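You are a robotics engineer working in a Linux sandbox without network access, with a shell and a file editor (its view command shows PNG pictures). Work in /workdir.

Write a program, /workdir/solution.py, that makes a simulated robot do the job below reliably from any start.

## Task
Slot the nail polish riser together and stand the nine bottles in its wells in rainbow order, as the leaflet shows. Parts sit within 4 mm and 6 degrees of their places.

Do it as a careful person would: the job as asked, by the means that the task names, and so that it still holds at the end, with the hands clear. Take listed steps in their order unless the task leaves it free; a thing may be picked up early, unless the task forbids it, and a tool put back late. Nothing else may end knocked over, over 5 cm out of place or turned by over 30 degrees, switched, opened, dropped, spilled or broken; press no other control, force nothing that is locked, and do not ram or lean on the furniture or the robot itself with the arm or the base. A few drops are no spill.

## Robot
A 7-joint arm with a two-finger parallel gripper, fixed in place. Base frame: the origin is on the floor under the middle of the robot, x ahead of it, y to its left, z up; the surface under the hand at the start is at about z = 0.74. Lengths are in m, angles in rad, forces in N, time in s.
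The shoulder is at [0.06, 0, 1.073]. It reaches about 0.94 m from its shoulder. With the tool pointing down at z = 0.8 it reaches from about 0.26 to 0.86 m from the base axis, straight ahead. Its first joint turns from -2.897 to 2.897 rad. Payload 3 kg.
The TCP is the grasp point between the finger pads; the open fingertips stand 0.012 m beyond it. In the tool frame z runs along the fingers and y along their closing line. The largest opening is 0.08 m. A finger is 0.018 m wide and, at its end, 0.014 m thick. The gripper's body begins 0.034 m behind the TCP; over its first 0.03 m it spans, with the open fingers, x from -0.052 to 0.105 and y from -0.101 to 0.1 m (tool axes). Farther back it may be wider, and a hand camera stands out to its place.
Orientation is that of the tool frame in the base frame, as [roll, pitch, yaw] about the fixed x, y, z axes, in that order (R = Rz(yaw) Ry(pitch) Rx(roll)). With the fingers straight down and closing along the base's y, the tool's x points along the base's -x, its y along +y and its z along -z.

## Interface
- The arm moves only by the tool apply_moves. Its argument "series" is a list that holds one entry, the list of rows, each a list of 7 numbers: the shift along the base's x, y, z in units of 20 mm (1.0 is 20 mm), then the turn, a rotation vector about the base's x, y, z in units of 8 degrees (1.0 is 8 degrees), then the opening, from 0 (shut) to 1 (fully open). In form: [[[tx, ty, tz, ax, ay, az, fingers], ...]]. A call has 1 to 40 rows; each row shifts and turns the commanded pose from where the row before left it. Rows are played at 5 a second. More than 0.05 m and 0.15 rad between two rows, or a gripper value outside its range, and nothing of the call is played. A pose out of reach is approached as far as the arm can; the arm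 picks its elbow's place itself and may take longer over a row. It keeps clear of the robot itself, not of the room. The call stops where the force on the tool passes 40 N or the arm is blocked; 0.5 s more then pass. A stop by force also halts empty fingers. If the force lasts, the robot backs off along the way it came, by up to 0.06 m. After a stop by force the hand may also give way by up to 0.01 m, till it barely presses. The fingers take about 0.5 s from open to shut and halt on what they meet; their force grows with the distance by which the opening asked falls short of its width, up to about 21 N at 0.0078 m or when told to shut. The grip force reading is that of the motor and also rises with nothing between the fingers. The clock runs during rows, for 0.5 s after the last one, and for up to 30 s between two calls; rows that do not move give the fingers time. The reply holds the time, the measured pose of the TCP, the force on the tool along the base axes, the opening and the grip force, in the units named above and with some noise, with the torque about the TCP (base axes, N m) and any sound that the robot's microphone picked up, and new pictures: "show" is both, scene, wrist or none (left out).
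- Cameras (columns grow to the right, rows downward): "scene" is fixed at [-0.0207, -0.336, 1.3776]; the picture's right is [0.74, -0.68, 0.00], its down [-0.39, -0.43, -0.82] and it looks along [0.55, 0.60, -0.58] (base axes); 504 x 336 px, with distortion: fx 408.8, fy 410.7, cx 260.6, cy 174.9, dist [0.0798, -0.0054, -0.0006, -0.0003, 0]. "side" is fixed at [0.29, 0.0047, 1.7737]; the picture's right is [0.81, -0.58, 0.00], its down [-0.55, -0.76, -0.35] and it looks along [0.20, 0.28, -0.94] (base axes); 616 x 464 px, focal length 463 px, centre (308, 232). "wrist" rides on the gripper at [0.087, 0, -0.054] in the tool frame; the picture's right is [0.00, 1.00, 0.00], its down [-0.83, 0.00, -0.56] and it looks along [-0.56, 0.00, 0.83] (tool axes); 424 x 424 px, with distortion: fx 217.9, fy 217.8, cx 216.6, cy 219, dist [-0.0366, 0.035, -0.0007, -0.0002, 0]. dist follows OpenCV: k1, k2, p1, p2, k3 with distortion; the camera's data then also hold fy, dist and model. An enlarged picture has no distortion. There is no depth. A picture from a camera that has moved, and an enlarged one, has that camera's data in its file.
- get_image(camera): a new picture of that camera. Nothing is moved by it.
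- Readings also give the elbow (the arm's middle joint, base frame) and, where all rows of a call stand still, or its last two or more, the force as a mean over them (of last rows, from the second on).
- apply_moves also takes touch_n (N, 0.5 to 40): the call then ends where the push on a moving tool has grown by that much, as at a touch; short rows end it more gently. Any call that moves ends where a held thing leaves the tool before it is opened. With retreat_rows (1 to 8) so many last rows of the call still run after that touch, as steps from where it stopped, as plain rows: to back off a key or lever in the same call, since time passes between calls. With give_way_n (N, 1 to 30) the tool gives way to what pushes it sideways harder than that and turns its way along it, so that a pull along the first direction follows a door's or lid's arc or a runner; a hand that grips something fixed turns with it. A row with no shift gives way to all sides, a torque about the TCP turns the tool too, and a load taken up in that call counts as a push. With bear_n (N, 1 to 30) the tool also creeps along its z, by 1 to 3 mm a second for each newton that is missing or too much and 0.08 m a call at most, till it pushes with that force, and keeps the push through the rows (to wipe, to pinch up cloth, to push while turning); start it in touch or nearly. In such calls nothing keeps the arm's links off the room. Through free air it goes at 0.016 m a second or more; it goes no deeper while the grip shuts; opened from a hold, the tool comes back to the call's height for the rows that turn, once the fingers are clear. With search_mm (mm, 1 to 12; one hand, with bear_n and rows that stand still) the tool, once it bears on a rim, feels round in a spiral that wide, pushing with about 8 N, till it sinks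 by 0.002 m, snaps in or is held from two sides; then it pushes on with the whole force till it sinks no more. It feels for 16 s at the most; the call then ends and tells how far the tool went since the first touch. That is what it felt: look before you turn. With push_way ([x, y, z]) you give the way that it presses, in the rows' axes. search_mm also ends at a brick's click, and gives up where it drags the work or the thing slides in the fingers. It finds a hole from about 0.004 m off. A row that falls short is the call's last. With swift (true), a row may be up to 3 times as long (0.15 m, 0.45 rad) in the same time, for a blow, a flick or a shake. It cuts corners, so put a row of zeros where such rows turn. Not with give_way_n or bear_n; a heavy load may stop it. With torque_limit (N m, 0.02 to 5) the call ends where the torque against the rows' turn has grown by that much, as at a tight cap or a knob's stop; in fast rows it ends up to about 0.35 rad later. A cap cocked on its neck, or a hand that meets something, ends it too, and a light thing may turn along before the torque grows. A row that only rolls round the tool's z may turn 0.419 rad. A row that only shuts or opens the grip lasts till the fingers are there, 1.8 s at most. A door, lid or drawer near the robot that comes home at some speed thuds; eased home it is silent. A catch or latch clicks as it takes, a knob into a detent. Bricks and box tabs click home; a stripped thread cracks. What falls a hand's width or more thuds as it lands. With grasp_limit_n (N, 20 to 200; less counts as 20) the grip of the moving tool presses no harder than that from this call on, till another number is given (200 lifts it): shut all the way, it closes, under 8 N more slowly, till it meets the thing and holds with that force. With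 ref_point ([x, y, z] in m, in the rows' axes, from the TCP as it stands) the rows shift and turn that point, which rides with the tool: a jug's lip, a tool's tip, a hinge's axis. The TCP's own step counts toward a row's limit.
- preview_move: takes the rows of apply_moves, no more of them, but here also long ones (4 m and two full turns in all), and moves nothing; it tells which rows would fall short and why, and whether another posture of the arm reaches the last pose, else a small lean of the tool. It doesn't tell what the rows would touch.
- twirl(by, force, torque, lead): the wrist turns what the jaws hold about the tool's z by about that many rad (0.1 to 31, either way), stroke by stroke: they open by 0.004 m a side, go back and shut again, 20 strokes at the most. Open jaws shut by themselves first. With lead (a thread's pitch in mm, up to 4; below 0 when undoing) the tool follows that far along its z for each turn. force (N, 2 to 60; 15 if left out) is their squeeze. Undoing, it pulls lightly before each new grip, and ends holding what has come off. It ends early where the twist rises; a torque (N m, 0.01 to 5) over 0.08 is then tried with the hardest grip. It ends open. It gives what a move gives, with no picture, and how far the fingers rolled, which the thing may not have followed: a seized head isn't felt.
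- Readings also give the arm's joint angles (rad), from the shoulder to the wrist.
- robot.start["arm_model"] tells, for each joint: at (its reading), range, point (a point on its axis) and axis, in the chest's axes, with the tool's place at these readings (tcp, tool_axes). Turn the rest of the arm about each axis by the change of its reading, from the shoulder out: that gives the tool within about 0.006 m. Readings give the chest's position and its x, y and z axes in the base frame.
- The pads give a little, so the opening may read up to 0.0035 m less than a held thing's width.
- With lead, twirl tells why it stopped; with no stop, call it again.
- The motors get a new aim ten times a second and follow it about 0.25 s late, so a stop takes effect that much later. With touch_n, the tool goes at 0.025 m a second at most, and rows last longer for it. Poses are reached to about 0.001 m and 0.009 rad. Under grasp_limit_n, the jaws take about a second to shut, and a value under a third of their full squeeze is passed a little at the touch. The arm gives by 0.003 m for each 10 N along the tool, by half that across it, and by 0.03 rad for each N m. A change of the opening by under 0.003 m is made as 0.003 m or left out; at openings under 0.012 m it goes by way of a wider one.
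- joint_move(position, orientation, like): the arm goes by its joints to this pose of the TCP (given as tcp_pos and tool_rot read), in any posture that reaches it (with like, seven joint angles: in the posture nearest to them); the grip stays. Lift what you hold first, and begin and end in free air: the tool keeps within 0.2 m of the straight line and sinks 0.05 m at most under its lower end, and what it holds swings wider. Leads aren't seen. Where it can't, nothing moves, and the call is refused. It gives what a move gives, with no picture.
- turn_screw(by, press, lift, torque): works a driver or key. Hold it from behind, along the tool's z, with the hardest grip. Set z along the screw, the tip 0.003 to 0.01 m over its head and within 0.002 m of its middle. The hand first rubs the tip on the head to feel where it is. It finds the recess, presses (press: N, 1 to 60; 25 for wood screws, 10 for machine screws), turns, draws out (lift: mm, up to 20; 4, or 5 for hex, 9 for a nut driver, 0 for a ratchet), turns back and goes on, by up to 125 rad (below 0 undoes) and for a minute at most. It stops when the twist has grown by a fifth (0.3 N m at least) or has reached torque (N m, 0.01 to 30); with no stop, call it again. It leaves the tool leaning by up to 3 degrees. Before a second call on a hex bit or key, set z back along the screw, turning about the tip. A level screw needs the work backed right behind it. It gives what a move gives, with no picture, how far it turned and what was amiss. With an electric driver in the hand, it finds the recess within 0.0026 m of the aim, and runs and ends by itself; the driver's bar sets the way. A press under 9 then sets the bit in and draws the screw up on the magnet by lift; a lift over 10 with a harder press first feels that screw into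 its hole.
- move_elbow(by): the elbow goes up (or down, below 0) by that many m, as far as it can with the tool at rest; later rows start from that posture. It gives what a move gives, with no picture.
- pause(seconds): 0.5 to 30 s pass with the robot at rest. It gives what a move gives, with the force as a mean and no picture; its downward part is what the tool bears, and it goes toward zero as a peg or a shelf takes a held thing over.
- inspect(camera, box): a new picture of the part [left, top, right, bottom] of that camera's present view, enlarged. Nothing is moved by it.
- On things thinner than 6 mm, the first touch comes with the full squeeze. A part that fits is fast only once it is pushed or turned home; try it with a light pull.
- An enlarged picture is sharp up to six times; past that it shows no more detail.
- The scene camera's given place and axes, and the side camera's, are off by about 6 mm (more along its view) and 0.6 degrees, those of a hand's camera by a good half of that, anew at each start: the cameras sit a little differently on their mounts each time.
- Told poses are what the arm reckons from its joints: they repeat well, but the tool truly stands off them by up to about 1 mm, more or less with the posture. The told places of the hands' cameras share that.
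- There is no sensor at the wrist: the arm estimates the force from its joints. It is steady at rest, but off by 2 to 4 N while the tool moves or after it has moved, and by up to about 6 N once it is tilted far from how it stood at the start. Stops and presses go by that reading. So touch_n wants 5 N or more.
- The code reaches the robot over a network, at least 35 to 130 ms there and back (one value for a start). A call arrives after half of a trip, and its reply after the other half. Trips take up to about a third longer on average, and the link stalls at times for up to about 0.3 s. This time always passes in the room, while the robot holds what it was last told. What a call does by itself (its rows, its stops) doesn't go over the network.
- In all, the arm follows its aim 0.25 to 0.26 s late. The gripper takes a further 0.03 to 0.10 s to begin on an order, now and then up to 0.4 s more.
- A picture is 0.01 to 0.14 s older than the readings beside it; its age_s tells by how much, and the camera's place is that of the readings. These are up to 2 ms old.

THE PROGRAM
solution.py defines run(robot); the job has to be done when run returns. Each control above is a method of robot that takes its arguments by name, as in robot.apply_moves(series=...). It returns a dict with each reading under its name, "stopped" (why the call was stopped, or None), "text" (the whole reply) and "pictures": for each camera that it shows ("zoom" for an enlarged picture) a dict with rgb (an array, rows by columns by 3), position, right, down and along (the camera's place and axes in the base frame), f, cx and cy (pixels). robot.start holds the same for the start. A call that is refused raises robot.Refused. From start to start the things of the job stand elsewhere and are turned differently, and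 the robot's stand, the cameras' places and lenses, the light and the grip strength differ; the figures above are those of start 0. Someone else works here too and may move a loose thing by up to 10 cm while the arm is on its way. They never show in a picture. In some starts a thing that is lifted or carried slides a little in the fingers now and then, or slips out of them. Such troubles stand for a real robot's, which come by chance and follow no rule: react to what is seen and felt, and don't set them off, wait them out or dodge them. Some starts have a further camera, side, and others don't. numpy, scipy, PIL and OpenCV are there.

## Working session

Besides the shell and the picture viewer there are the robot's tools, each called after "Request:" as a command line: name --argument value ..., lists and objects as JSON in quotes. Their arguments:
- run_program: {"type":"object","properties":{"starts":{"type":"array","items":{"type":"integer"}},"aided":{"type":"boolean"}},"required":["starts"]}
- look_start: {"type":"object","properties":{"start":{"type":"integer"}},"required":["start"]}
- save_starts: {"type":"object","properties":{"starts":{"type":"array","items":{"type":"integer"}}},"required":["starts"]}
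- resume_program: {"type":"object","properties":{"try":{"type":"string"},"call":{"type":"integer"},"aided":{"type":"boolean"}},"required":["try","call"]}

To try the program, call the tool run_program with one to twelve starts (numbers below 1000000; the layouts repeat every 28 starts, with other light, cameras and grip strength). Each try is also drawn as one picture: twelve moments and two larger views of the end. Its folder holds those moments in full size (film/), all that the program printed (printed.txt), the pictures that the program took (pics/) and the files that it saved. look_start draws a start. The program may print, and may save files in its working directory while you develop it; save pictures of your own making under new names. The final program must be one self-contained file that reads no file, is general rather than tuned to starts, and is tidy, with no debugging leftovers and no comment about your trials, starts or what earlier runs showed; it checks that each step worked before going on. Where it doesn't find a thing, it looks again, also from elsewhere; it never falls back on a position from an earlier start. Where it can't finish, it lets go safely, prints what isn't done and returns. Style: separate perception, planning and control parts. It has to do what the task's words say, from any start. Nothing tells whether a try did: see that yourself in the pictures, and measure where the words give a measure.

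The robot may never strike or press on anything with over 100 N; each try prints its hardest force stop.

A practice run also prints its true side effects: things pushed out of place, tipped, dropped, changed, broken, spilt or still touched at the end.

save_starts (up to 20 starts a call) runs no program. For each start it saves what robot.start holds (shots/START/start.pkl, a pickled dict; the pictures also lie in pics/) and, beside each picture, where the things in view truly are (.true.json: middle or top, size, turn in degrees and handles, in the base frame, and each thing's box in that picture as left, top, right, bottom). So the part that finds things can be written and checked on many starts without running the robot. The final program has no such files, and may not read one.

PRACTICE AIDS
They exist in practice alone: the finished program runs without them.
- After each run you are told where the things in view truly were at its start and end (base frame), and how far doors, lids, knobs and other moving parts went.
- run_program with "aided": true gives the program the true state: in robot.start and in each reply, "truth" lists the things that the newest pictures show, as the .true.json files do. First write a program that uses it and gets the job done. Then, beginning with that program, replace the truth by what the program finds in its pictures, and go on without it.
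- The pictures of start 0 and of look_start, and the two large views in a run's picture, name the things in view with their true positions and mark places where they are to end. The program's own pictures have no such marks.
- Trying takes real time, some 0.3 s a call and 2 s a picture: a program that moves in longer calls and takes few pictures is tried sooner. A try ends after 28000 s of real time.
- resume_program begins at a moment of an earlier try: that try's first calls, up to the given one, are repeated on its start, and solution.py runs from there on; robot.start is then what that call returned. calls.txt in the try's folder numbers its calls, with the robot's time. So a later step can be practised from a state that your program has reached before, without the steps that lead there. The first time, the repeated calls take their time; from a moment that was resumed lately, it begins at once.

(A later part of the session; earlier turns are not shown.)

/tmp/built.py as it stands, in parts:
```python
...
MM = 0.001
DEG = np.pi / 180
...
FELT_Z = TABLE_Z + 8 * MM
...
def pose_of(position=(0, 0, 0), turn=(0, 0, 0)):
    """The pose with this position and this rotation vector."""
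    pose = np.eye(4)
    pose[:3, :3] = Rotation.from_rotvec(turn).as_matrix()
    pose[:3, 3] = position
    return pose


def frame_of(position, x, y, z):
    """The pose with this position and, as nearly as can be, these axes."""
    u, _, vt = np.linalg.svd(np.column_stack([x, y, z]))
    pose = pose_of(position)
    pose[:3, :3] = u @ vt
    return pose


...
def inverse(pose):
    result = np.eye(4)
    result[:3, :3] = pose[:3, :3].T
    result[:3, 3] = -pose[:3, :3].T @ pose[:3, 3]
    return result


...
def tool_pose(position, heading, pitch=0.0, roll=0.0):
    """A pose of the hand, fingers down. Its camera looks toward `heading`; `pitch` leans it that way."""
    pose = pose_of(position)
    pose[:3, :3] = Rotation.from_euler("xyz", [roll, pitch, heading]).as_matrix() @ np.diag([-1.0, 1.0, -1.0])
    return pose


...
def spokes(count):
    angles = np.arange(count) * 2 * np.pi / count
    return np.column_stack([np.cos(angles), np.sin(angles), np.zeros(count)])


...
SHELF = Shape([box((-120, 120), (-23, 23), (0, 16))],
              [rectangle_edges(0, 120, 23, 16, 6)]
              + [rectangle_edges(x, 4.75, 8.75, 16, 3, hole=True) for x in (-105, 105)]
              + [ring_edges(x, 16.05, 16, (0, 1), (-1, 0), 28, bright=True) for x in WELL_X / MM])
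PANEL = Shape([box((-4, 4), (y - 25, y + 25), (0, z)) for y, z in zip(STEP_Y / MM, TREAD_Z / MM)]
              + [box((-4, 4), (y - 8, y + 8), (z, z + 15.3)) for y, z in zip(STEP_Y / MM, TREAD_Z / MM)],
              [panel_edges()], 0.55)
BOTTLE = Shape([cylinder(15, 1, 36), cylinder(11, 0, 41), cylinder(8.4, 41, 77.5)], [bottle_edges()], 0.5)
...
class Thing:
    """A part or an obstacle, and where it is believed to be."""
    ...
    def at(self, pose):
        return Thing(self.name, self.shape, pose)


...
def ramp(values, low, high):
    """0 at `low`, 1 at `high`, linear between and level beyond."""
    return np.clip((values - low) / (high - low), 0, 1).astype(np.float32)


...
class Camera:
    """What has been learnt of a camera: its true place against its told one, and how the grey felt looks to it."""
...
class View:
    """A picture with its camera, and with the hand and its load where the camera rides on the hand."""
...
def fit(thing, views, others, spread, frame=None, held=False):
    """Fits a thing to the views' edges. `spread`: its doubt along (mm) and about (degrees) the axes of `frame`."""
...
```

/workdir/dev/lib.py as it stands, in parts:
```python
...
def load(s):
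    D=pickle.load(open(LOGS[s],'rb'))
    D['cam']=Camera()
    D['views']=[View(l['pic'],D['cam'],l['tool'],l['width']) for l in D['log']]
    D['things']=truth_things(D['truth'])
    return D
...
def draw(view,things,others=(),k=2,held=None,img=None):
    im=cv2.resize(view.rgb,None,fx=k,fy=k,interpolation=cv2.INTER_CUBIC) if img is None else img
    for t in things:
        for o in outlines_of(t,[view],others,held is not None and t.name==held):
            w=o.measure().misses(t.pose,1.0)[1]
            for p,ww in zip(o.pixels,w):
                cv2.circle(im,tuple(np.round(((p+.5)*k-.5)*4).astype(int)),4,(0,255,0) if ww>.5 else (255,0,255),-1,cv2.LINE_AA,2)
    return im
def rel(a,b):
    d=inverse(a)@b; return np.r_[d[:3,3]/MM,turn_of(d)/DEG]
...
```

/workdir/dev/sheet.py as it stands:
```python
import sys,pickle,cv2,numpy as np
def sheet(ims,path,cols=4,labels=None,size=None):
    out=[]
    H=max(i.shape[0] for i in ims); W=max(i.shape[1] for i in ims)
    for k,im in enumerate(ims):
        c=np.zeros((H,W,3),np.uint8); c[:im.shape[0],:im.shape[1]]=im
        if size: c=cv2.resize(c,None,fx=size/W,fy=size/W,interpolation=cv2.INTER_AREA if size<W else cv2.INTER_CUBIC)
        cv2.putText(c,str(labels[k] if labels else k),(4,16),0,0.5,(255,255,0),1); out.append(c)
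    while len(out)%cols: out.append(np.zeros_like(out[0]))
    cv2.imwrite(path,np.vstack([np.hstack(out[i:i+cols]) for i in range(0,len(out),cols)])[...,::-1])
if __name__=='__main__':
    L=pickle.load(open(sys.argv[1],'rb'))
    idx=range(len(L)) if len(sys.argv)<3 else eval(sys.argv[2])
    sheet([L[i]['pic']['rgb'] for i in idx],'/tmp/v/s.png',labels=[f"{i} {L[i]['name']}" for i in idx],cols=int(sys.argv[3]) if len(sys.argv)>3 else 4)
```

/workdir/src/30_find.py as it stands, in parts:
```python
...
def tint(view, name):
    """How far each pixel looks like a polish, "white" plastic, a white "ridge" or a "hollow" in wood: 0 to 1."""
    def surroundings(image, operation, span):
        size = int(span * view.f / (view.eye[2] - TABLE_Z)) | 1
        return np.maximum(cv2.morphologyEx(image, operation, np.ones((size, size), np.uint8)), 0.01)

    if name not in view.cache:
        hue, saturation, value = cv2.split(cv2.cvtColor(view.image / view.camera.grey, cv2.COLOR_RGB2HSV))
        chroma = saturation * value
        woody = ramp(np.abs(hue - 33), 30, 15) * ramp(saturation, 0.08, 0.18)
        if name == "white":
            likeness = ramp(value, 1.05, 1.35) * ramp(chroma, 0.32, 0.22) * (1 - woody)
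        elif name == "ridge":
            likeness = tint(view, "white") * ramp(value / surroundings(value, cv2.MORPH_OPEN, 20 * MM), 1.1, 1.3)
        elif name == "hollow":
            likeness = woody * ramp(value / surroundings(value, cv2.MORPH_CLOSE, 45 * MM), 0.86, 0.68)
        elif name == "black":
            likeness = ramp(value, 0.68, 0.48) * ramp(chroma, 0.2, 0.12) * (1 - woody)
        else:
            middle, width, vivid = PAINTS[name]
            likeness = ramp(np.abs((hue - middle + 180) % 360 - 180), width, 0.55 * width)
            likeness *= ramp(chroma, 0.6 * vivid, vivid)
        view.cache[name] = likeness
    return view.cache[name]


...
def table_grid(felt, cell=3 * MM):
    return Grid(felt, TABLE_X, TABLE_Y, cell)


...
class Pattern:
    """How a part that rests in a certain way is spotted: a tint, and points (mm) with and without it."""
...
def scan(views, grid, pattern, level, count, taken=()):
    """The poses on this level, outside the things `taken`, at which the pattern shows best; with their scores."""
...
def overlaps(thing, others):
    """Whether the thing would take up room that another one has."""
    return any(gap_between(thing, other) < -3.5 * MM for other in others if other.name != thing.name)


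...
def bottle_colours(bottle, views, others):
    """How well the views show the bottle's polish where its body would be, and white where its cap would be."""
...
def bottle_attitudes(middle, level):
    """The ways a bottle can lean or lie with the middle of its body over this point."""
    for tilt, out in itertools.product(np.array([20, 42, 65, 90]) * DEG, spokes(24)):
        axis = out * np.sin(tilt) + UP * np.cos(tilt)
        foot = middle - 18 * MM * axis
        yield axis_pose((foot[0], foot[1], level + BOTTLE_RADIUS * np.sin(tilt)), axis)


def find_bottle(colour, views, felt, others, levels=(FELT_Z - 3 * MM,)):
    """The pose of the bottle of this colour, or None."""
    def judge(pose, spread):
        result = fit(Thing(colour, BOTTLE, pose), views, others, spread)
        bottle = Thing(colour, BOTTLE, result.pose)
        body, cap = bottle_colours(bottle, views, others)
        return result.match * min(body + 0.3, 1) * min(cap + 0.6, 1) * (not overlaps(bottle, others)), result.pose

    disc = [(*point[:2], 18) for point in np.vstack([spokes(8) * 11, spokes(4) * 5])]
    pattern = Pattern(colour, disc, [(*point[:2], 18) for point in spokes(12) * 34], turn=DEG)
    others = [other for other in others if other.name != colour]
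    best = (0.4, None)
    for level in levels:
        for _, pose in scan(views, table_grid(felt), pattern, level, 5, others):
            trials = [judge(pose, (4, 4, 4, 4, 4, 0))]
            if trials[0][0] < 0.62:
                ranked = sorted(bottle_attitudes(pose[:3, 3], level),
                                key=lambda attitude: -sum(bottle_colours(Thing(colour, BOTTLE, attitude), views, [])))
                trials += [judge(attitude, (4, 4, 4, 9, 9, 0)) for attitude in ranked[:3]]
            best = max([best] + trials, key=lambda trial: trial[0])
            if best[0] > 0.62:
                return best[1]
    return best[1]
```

View /tmp/v/s.png

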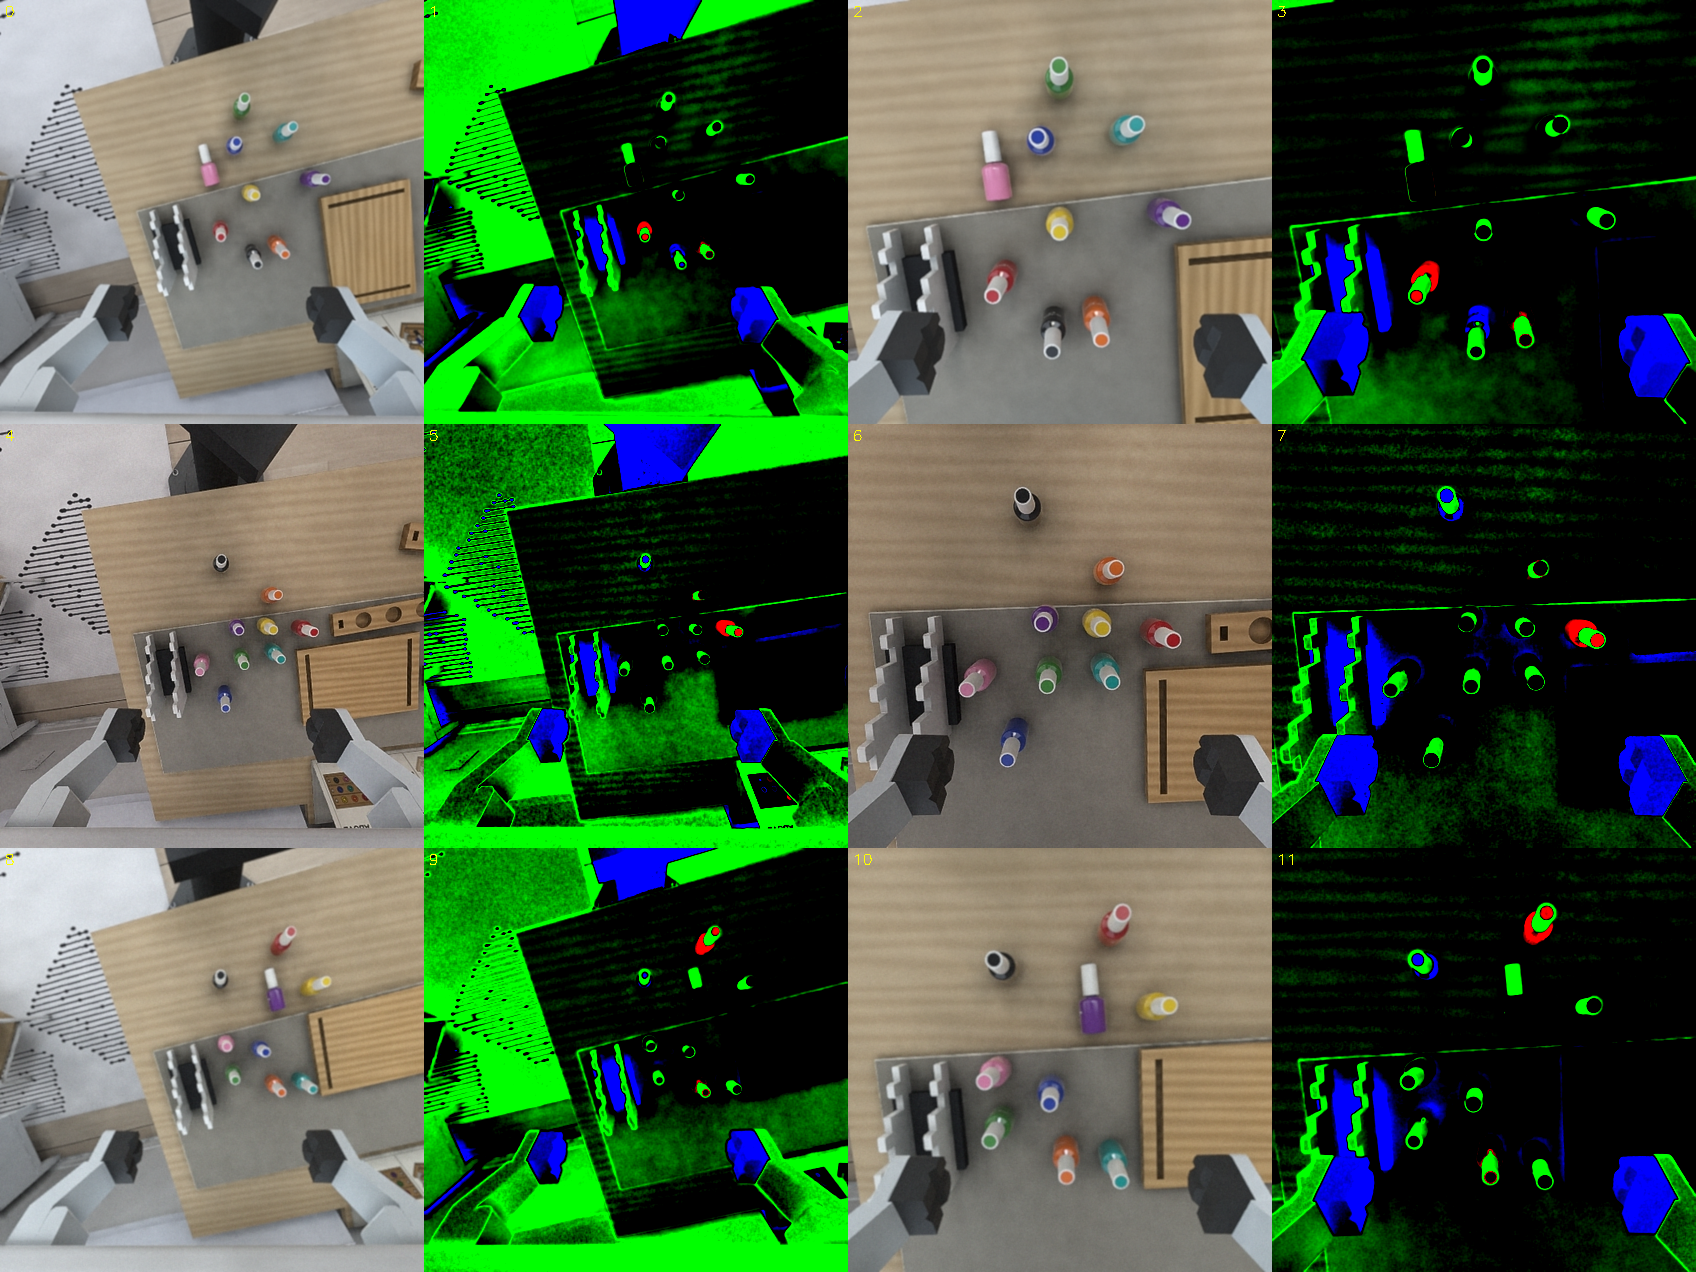

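```bash
cd /workdir && python - <<'E'
s=open('src/30_find.py').read()
s=s.replace("likeness = ramp(value, 0.68, 0.48) * ramp(chroma, 0.2, 0.12) * (1 - woody)","likeness = ramp(value, 0.78, 0.52) * ramp(chroma, 0.18, 0.11)")
a=s.index('def find_bottle')
s=s[:a]+'''def bottle_credit(bottle, match, views, others):
    """How sure it is that this bottle is where a fit with this match has put it."""
    body, cap = bottle_colours(bottle, views, others)
    return match * ramp(body, 0.15, 0.5) * ramp(cap, 0.3, 0.65)


def find_bottle(colour, views, felt, others, levels=(FELT_Z - 3 * MM,)):
    """The pose of the bottle of this colour, or None."""
    others = [other for other in others if other.name != colour]
    disc = [(*point[:2], 18) for point in np.vstack([spokes(8) * 11, spokes(4) * 5])]
    pattern = Pattern(colour, disc, [(*point[:2], 18) for point in spokes(12) * 34], turn=DEG)
    places = [pose for level in levels for _, pose in scan(views, table_grid(felt), pattern, level, 10, others)]
    guesses = itertools.chain([(places, 4)], ((bottle_attitudes(place[:3, 3], place[2, 3]), 9) for place in places[:6]))
    best = (0.45, None)
    for poses, sway in guesses:
        rated = [(np.prod(bottle_colours(Thing(colour, BOTTLE, pose), views, [])), pose) for pose in poses]
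        for rating, pose in sorted(rated, key=lambda entry: -entry[0])[:3]:
            if rating > 0.1 and best[0] < 0.6:
                result = fit(Thing(colour, BOTTLE, pose), views, others, (4, 4, 4, sway, sway, 0))
                bottle = Thing(colour, BOTTLE, result.pose)
                credit = bottle_credit(bottle, result.match, views, others)
                if credit > best[0] and not overlaps(bottle, others):
                    best = (credit, result.pose)
        if best[0] >= 0.6:
            break
    return best[1]
'''
open('src/30_find.py','w').write(s)
E
python /tmp/t6.py | grep -v felt | cut -c1-200 | awk -F'|' '{print $1 $9}'; cat > /tmp/t9.py <<'E'
import sys; sys.path.insert(0,'/workdir/dev')
from lib import *
for r in ('005_start1','006_start1','007_start1'):
    L=pickle.load(open(f'runs/{r}/log.pkl','rb')); print(r,[(i,l['name']) for i,l in enumerate(L)])
E
python /tmp/t9.py
```

```text
   red 1.0 0.9 t0/0  bla 2.0 1.6 t1/0 15s
   red 0.1 -0.5 t0/0  bla 0.6 -0.3 t1/0 15s
   red 1.1 1.0 t0/0  bla 1.0 1.2 t1/0 16s
   red 0.4 -0.4 t0/0  bla 0.2 0.6 t1/0 14s
   red 0.5 -2.4 t0/0  bla 0.4 -2.0 t0/0 16s
   red 0.4 1.3 t1/0  bla 0.6 1.5 t0/0 16s
   red 1.2 -0.1 t0/0  bla 1.2 0.7 t0/0 14s
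   red 0.6 0.2 t0/0  bla 0.1 0.8 t1/0 15s
   red 0.3 0.1 t0/0  bla 0.7 0.6 t1/0 15s
   red 0.4 -2.2 t2/0  bla 0.1 -0.6 t1/0 17s
   red 0.4 0.5 t0/0  bla 0.7 0.5 t1/0 16s
   red 1.2 0.3 t0/0  bla 1.7 0.3 t0/0 16s
[(array([-0.66, -0.15,  0.  ]), array([-0.45,  0.07,  0.07])), (array([-0.66, -0.15,  0.  ]), array([-0.46,  0.07,  0.07])), (array([-0.63, -0.12,  0.  ]), array([-0.46,  0.07,  0.07]))]
005_start1 [(0, 'full'), (1, 'raw'), (2, 'base0'), (3, 'base1'), (4, 'base2'), (5, 'base3'), (6, 'base4'), (7, 'base5'), (8, 'slot'), (9, 'slotz'), (10, 'slotz'), (11, 'shelf'), (12, 'shelfend'), (13, 'shelfwell'), (14, 'panel'), (15, 'paneltop'), (16, 'panelfront'), (17, 'bottle'), (18, 'hand')]
006_start1 [(0, 'pre'), (1, 'down'), (2, 'held'), (3, 'held'), (4, 'heldraw'), (5, 'hover'), (6, 'in'), (7, 'rel'), (8, 'up'), (9, 'shelfdown'), (10, 'shelfheld'), (11, 'bot'), (12, 'botheld'), (13, 'hand')]
007_start1 [(0, 'p'), (1, 'p'), (2, 'shelfheld'), (3, 's'), (4, 's'), (5, 's'), (6, 'b'), (7, 'b')]
```

```bash
cd /workdir && cat > /tmp/t9.py <<'E'
import sys; sys.path.insert(0,'/workdir/dev')
from lib import *
cam=Camera(pose_of(np.array([1.87,-2.6,-5.3])*MM,np.array([.09,-.21,.16])*DEG))
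def V(r,i):
    l=pickle.load(open(f'runs/{r}_start1/log.pkl','rb'))[i]
    return View(l['pic'],cam,frame_of(l['p'],*np.array(l['R']).T),l['width']),l
ims=[];lab=[]
G={'panel':(PANEL,inverse(tool_pose((0,.036,.074),np.pi/2))),'shelf':(SHELF,inverse(tool_pose((0,0,.016),0))),'bottle':(BOTTLE,inverse(tool_pose((0,0,.068),0)))}
for r,i,k in (('006',2,'panel'),('006',3,'panel'),('007',0,'panel'),('006',10,'shelf'),('007',2,'shelf'),('007',3,'shelf'),('006',12,'bottle'),('007',6,'bottle'),('007',7,'bottle')):
    v,l=V(r,i); sh,g=G[k]; t=Thing('x',sh,v.tool@g); t0=time.time()
    f=fit(t,[v],[],(4,1,4,1,4,1),frame=v.tool,held=True)
    print(r,i,k,'f %.0f'%v.f,rel(v.tool,f.pose@inverse(g)),'%.2f %.2f'%(f.match,f.shown),'%.2fs'%(time.time()-t0))
    im=cv2.resize(v.rgb,None,fx=1.5,fy=1.5,interpolation=cv2.INTER_CUBIC)
    cs,_=cv2.findContours(cv2.resize(1-v.free,None,fx=1.5,fy=1.5).astype(np.uint8),cv2.RETR_LIST,cv2.CHAIN_APPROX_NONE); cv2.drawContours(im,cs,-1,(255,0,0),1)
    ims.append(draw(v,[t.at(f.pose)],k=1.5,held='x',img=im))
sheet(ims,'/tmp/v/s.png',cols=3)
E
python /tmp/t9.py
```

```text
006 2 panel f 217 [ 0.87 -0.    0.09  0.05 -0.19 -0.08] 0.88 0.64 0.17s
006 3 panel f 217 [ 0.6  -0.48  0.53  0.04 -0.17 -0.1 ] 0.87 0.63 0.16s
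007 0 panel f 217 [ 3.91  0.89 -2.34 -0.65  5.83  1.1 ] 0.58 0.67 0.15s
006 10 shelf f 217 [ 0.59 -0.01  6.8  -0.12 -2.64 -0.81] 0.36 0.35 0.13s
007 2 shelf f 217 [-1.55 -0.16 -0.09  0.01 -0.21 -0.03] 0.92 0.61 0.17s
007 3 shelf f 217 [-0.57 -0.77  0.56  0.01 -0.3   0.01] 0.94 0.66 0.16s
006 12 bottle f 217 [ 3.23 -0.58  1.11  0.41 -0.8  -0.  ] 0.87 0.72 0.13s
007 6 bottle f 217 [ 2.16 -0.   -0.41 -0.01 -0.14 -0.01] 0.87 0.71 0.14s
007 7 bottle f 217 [-5.45  0.36 -7.31 -0.01 -7.53 -0.  ] 0.43 0.94 0.14s
```

View /tmp/v/s.png

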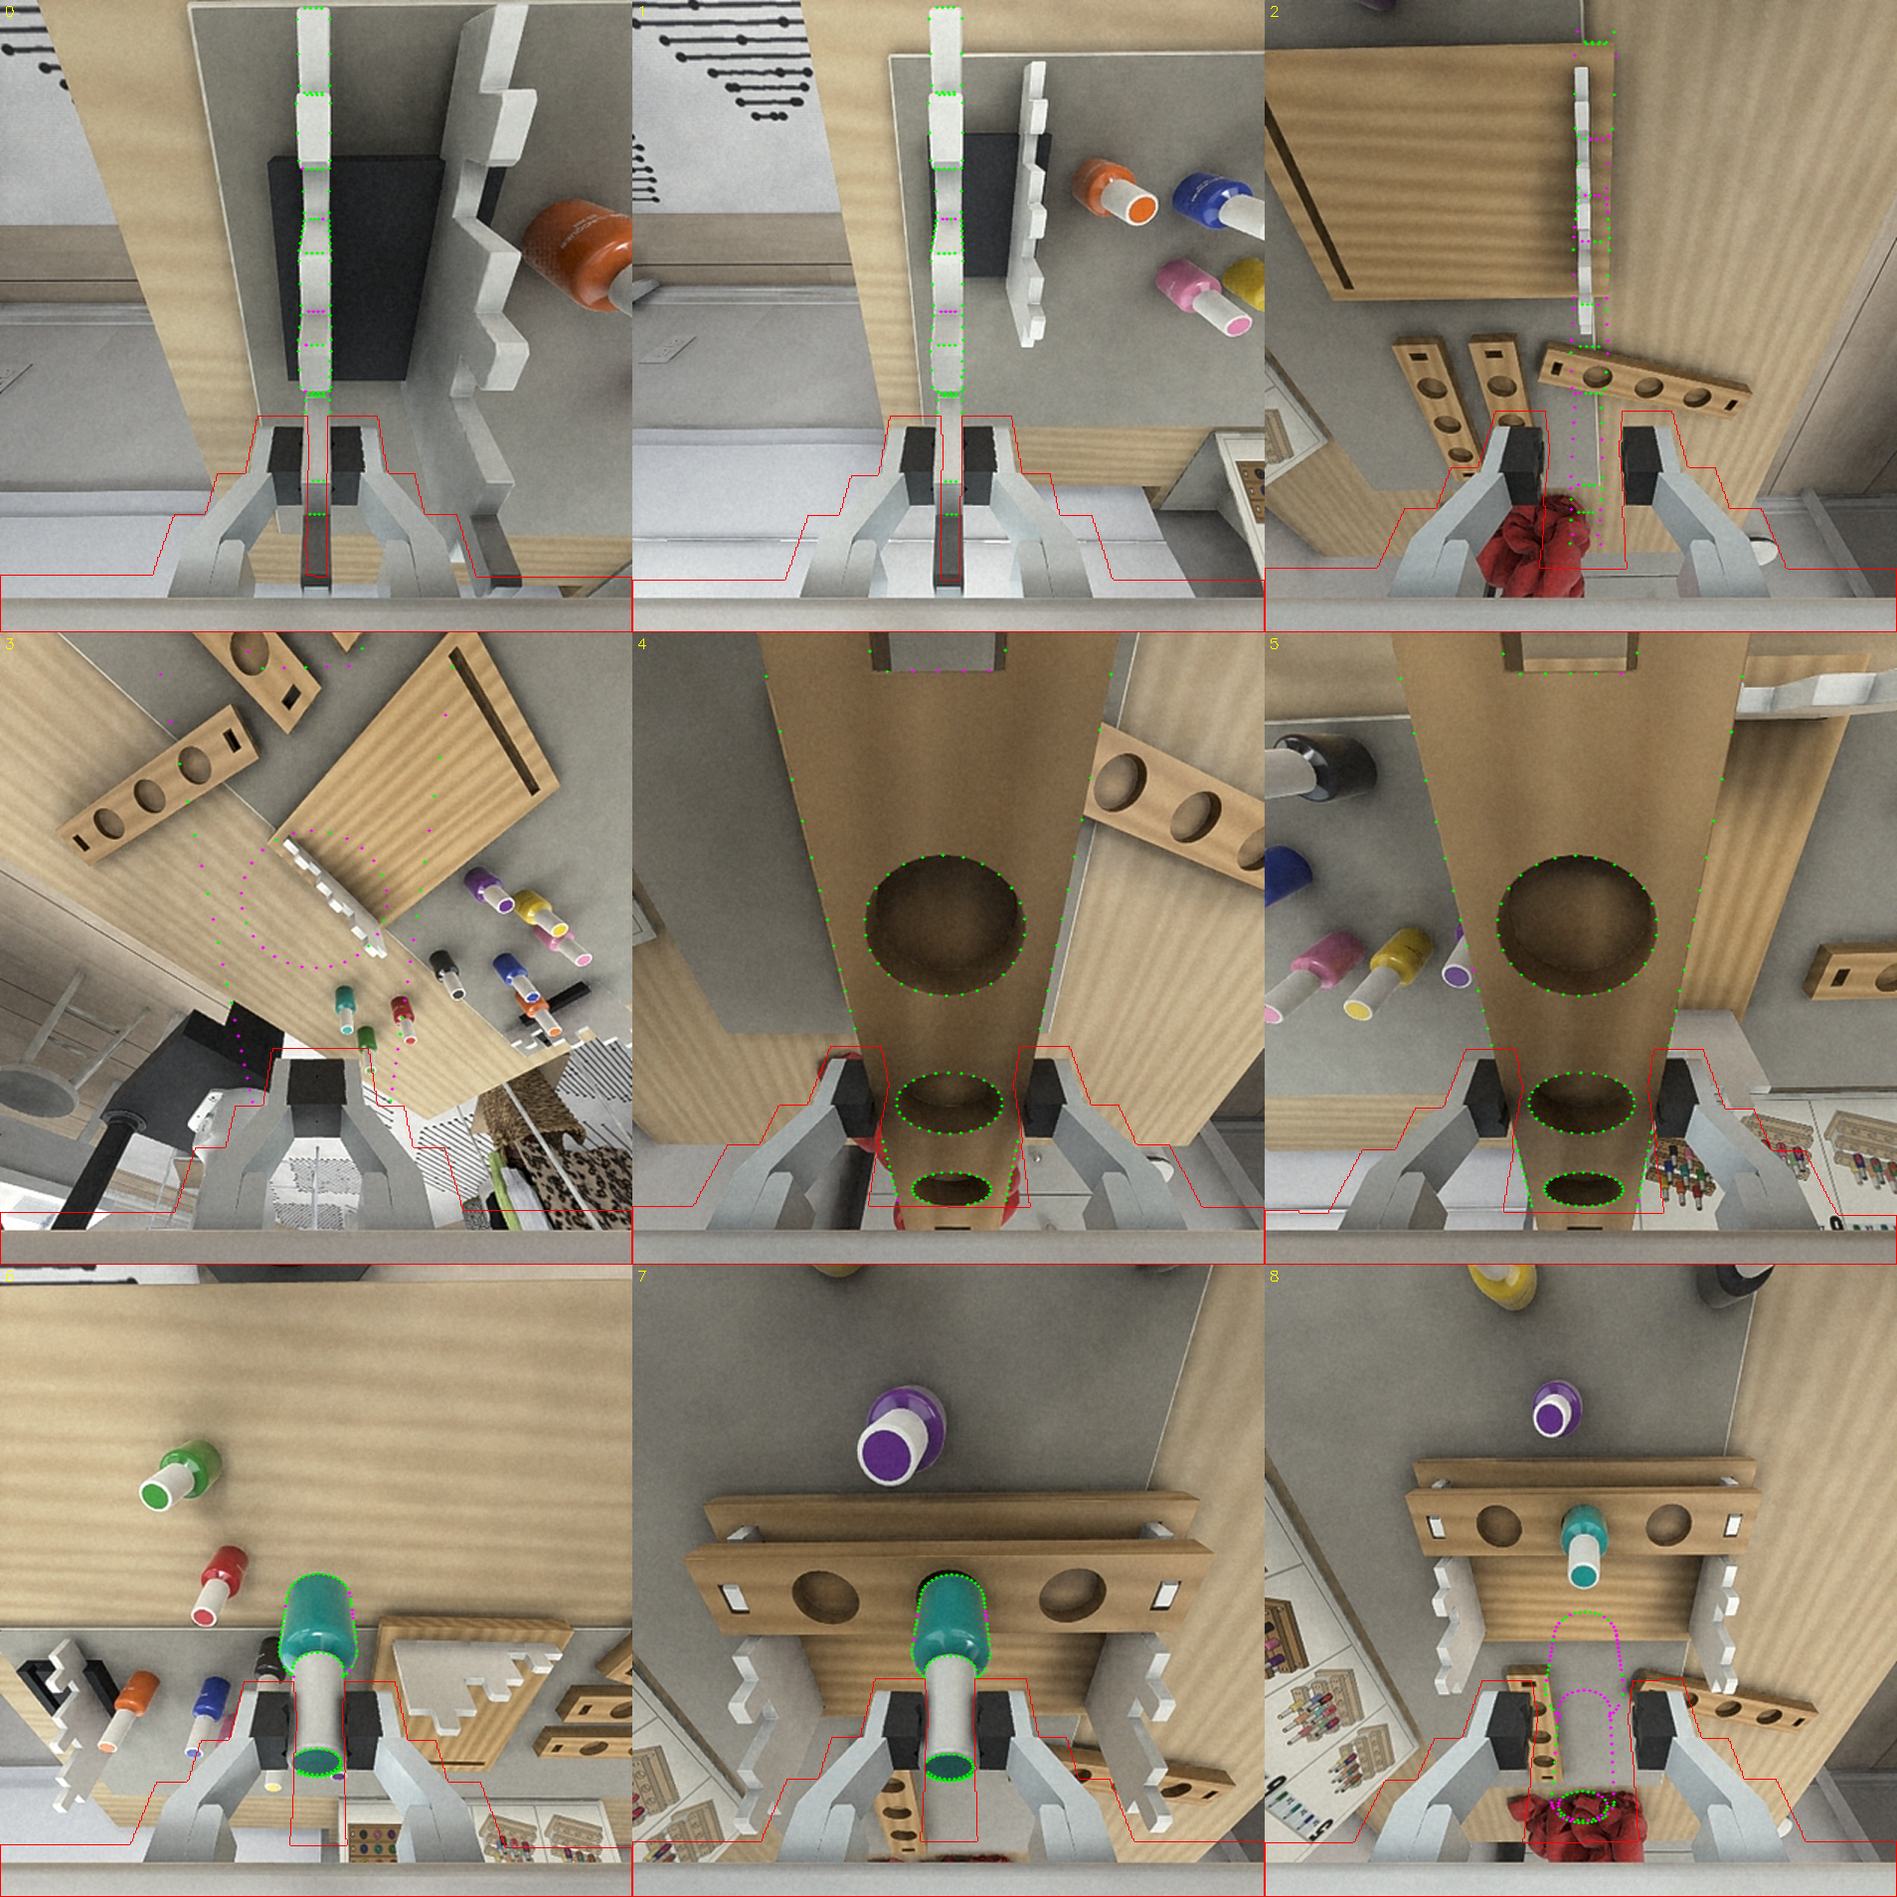

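```bash
cd /workdir && python - <<'E'
import pickle,numpy as np
st=pickle.load(open('shots/0/start.pkl','rb'))
m=st['arm_model']
for k,v in m.items(): print(k,np.round(v,3).tolist() if not isinstance(v,str) else v)
E
sed -n 1,12p runs/007_start1/calls.txt | cut -c1-260; grep -i -m6 "stop" runs/007_start1/printed.txt | cut -c1-400
```

```text
at [0.4, -0.483, 0.037, 2.508, 0.019, 1.118, 0.424]
range [[-2.862, 2.862], [-1.728, 1.728], [-2.862, 2.862], [0.105, 3.037], [-2.862, 2.862], [-0.576, 3.124], [-3.648, 2.077]]
point [[0.06, 0.0, 0.0], [0.06, 0.0, 0.0], [-0.075, -0.057, 0.28], [-0.009, -0.026, 0.318], [0.338, 0.132, 0.224], [0.338, 0.132, 0.224], [0.418, 0.168, 0.117]]
axis [[0.0, 0.0, 1.0], [-0.389, 0.921, 0.0], [-0.428, -0.181, 0.886], [-0.419, 0.908, -0.017], [0.819, 0.37, -0.439], [-0.411, 0.912, -0.0], [-0.002, -0.001, -1.0]]
1 2.2 s apply_moves
2 4.2 s apply_moves
3 5.8 s apply_moves
4 6.6 s apply_moves
5 7.7 s apply_moves
6 8.5 s apply_moves
7 10.4 s apply_moves
8 11.6 s apply_moves
9 13.6 s apply_moves
10 15.7 s apply_moves
11 16.9 s apply_moves
12 17.8 s apply_movesTraceback (most recent call last):
  File "<stdin>", line 4, in <module>
    return _wrapfunc(a, 'round', decimals=decimals, out=out)
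    return _wrapit(obj, method, *args, **kwds)
    result = getattr(arr, method)(*args, **kwds)
numpy._core._exceptions._UFuncOutputCastingError: Cannot cast ufunc 'multiply' output from dtype('float64') to dtype('bool') with casting rule 'same_kind'
```

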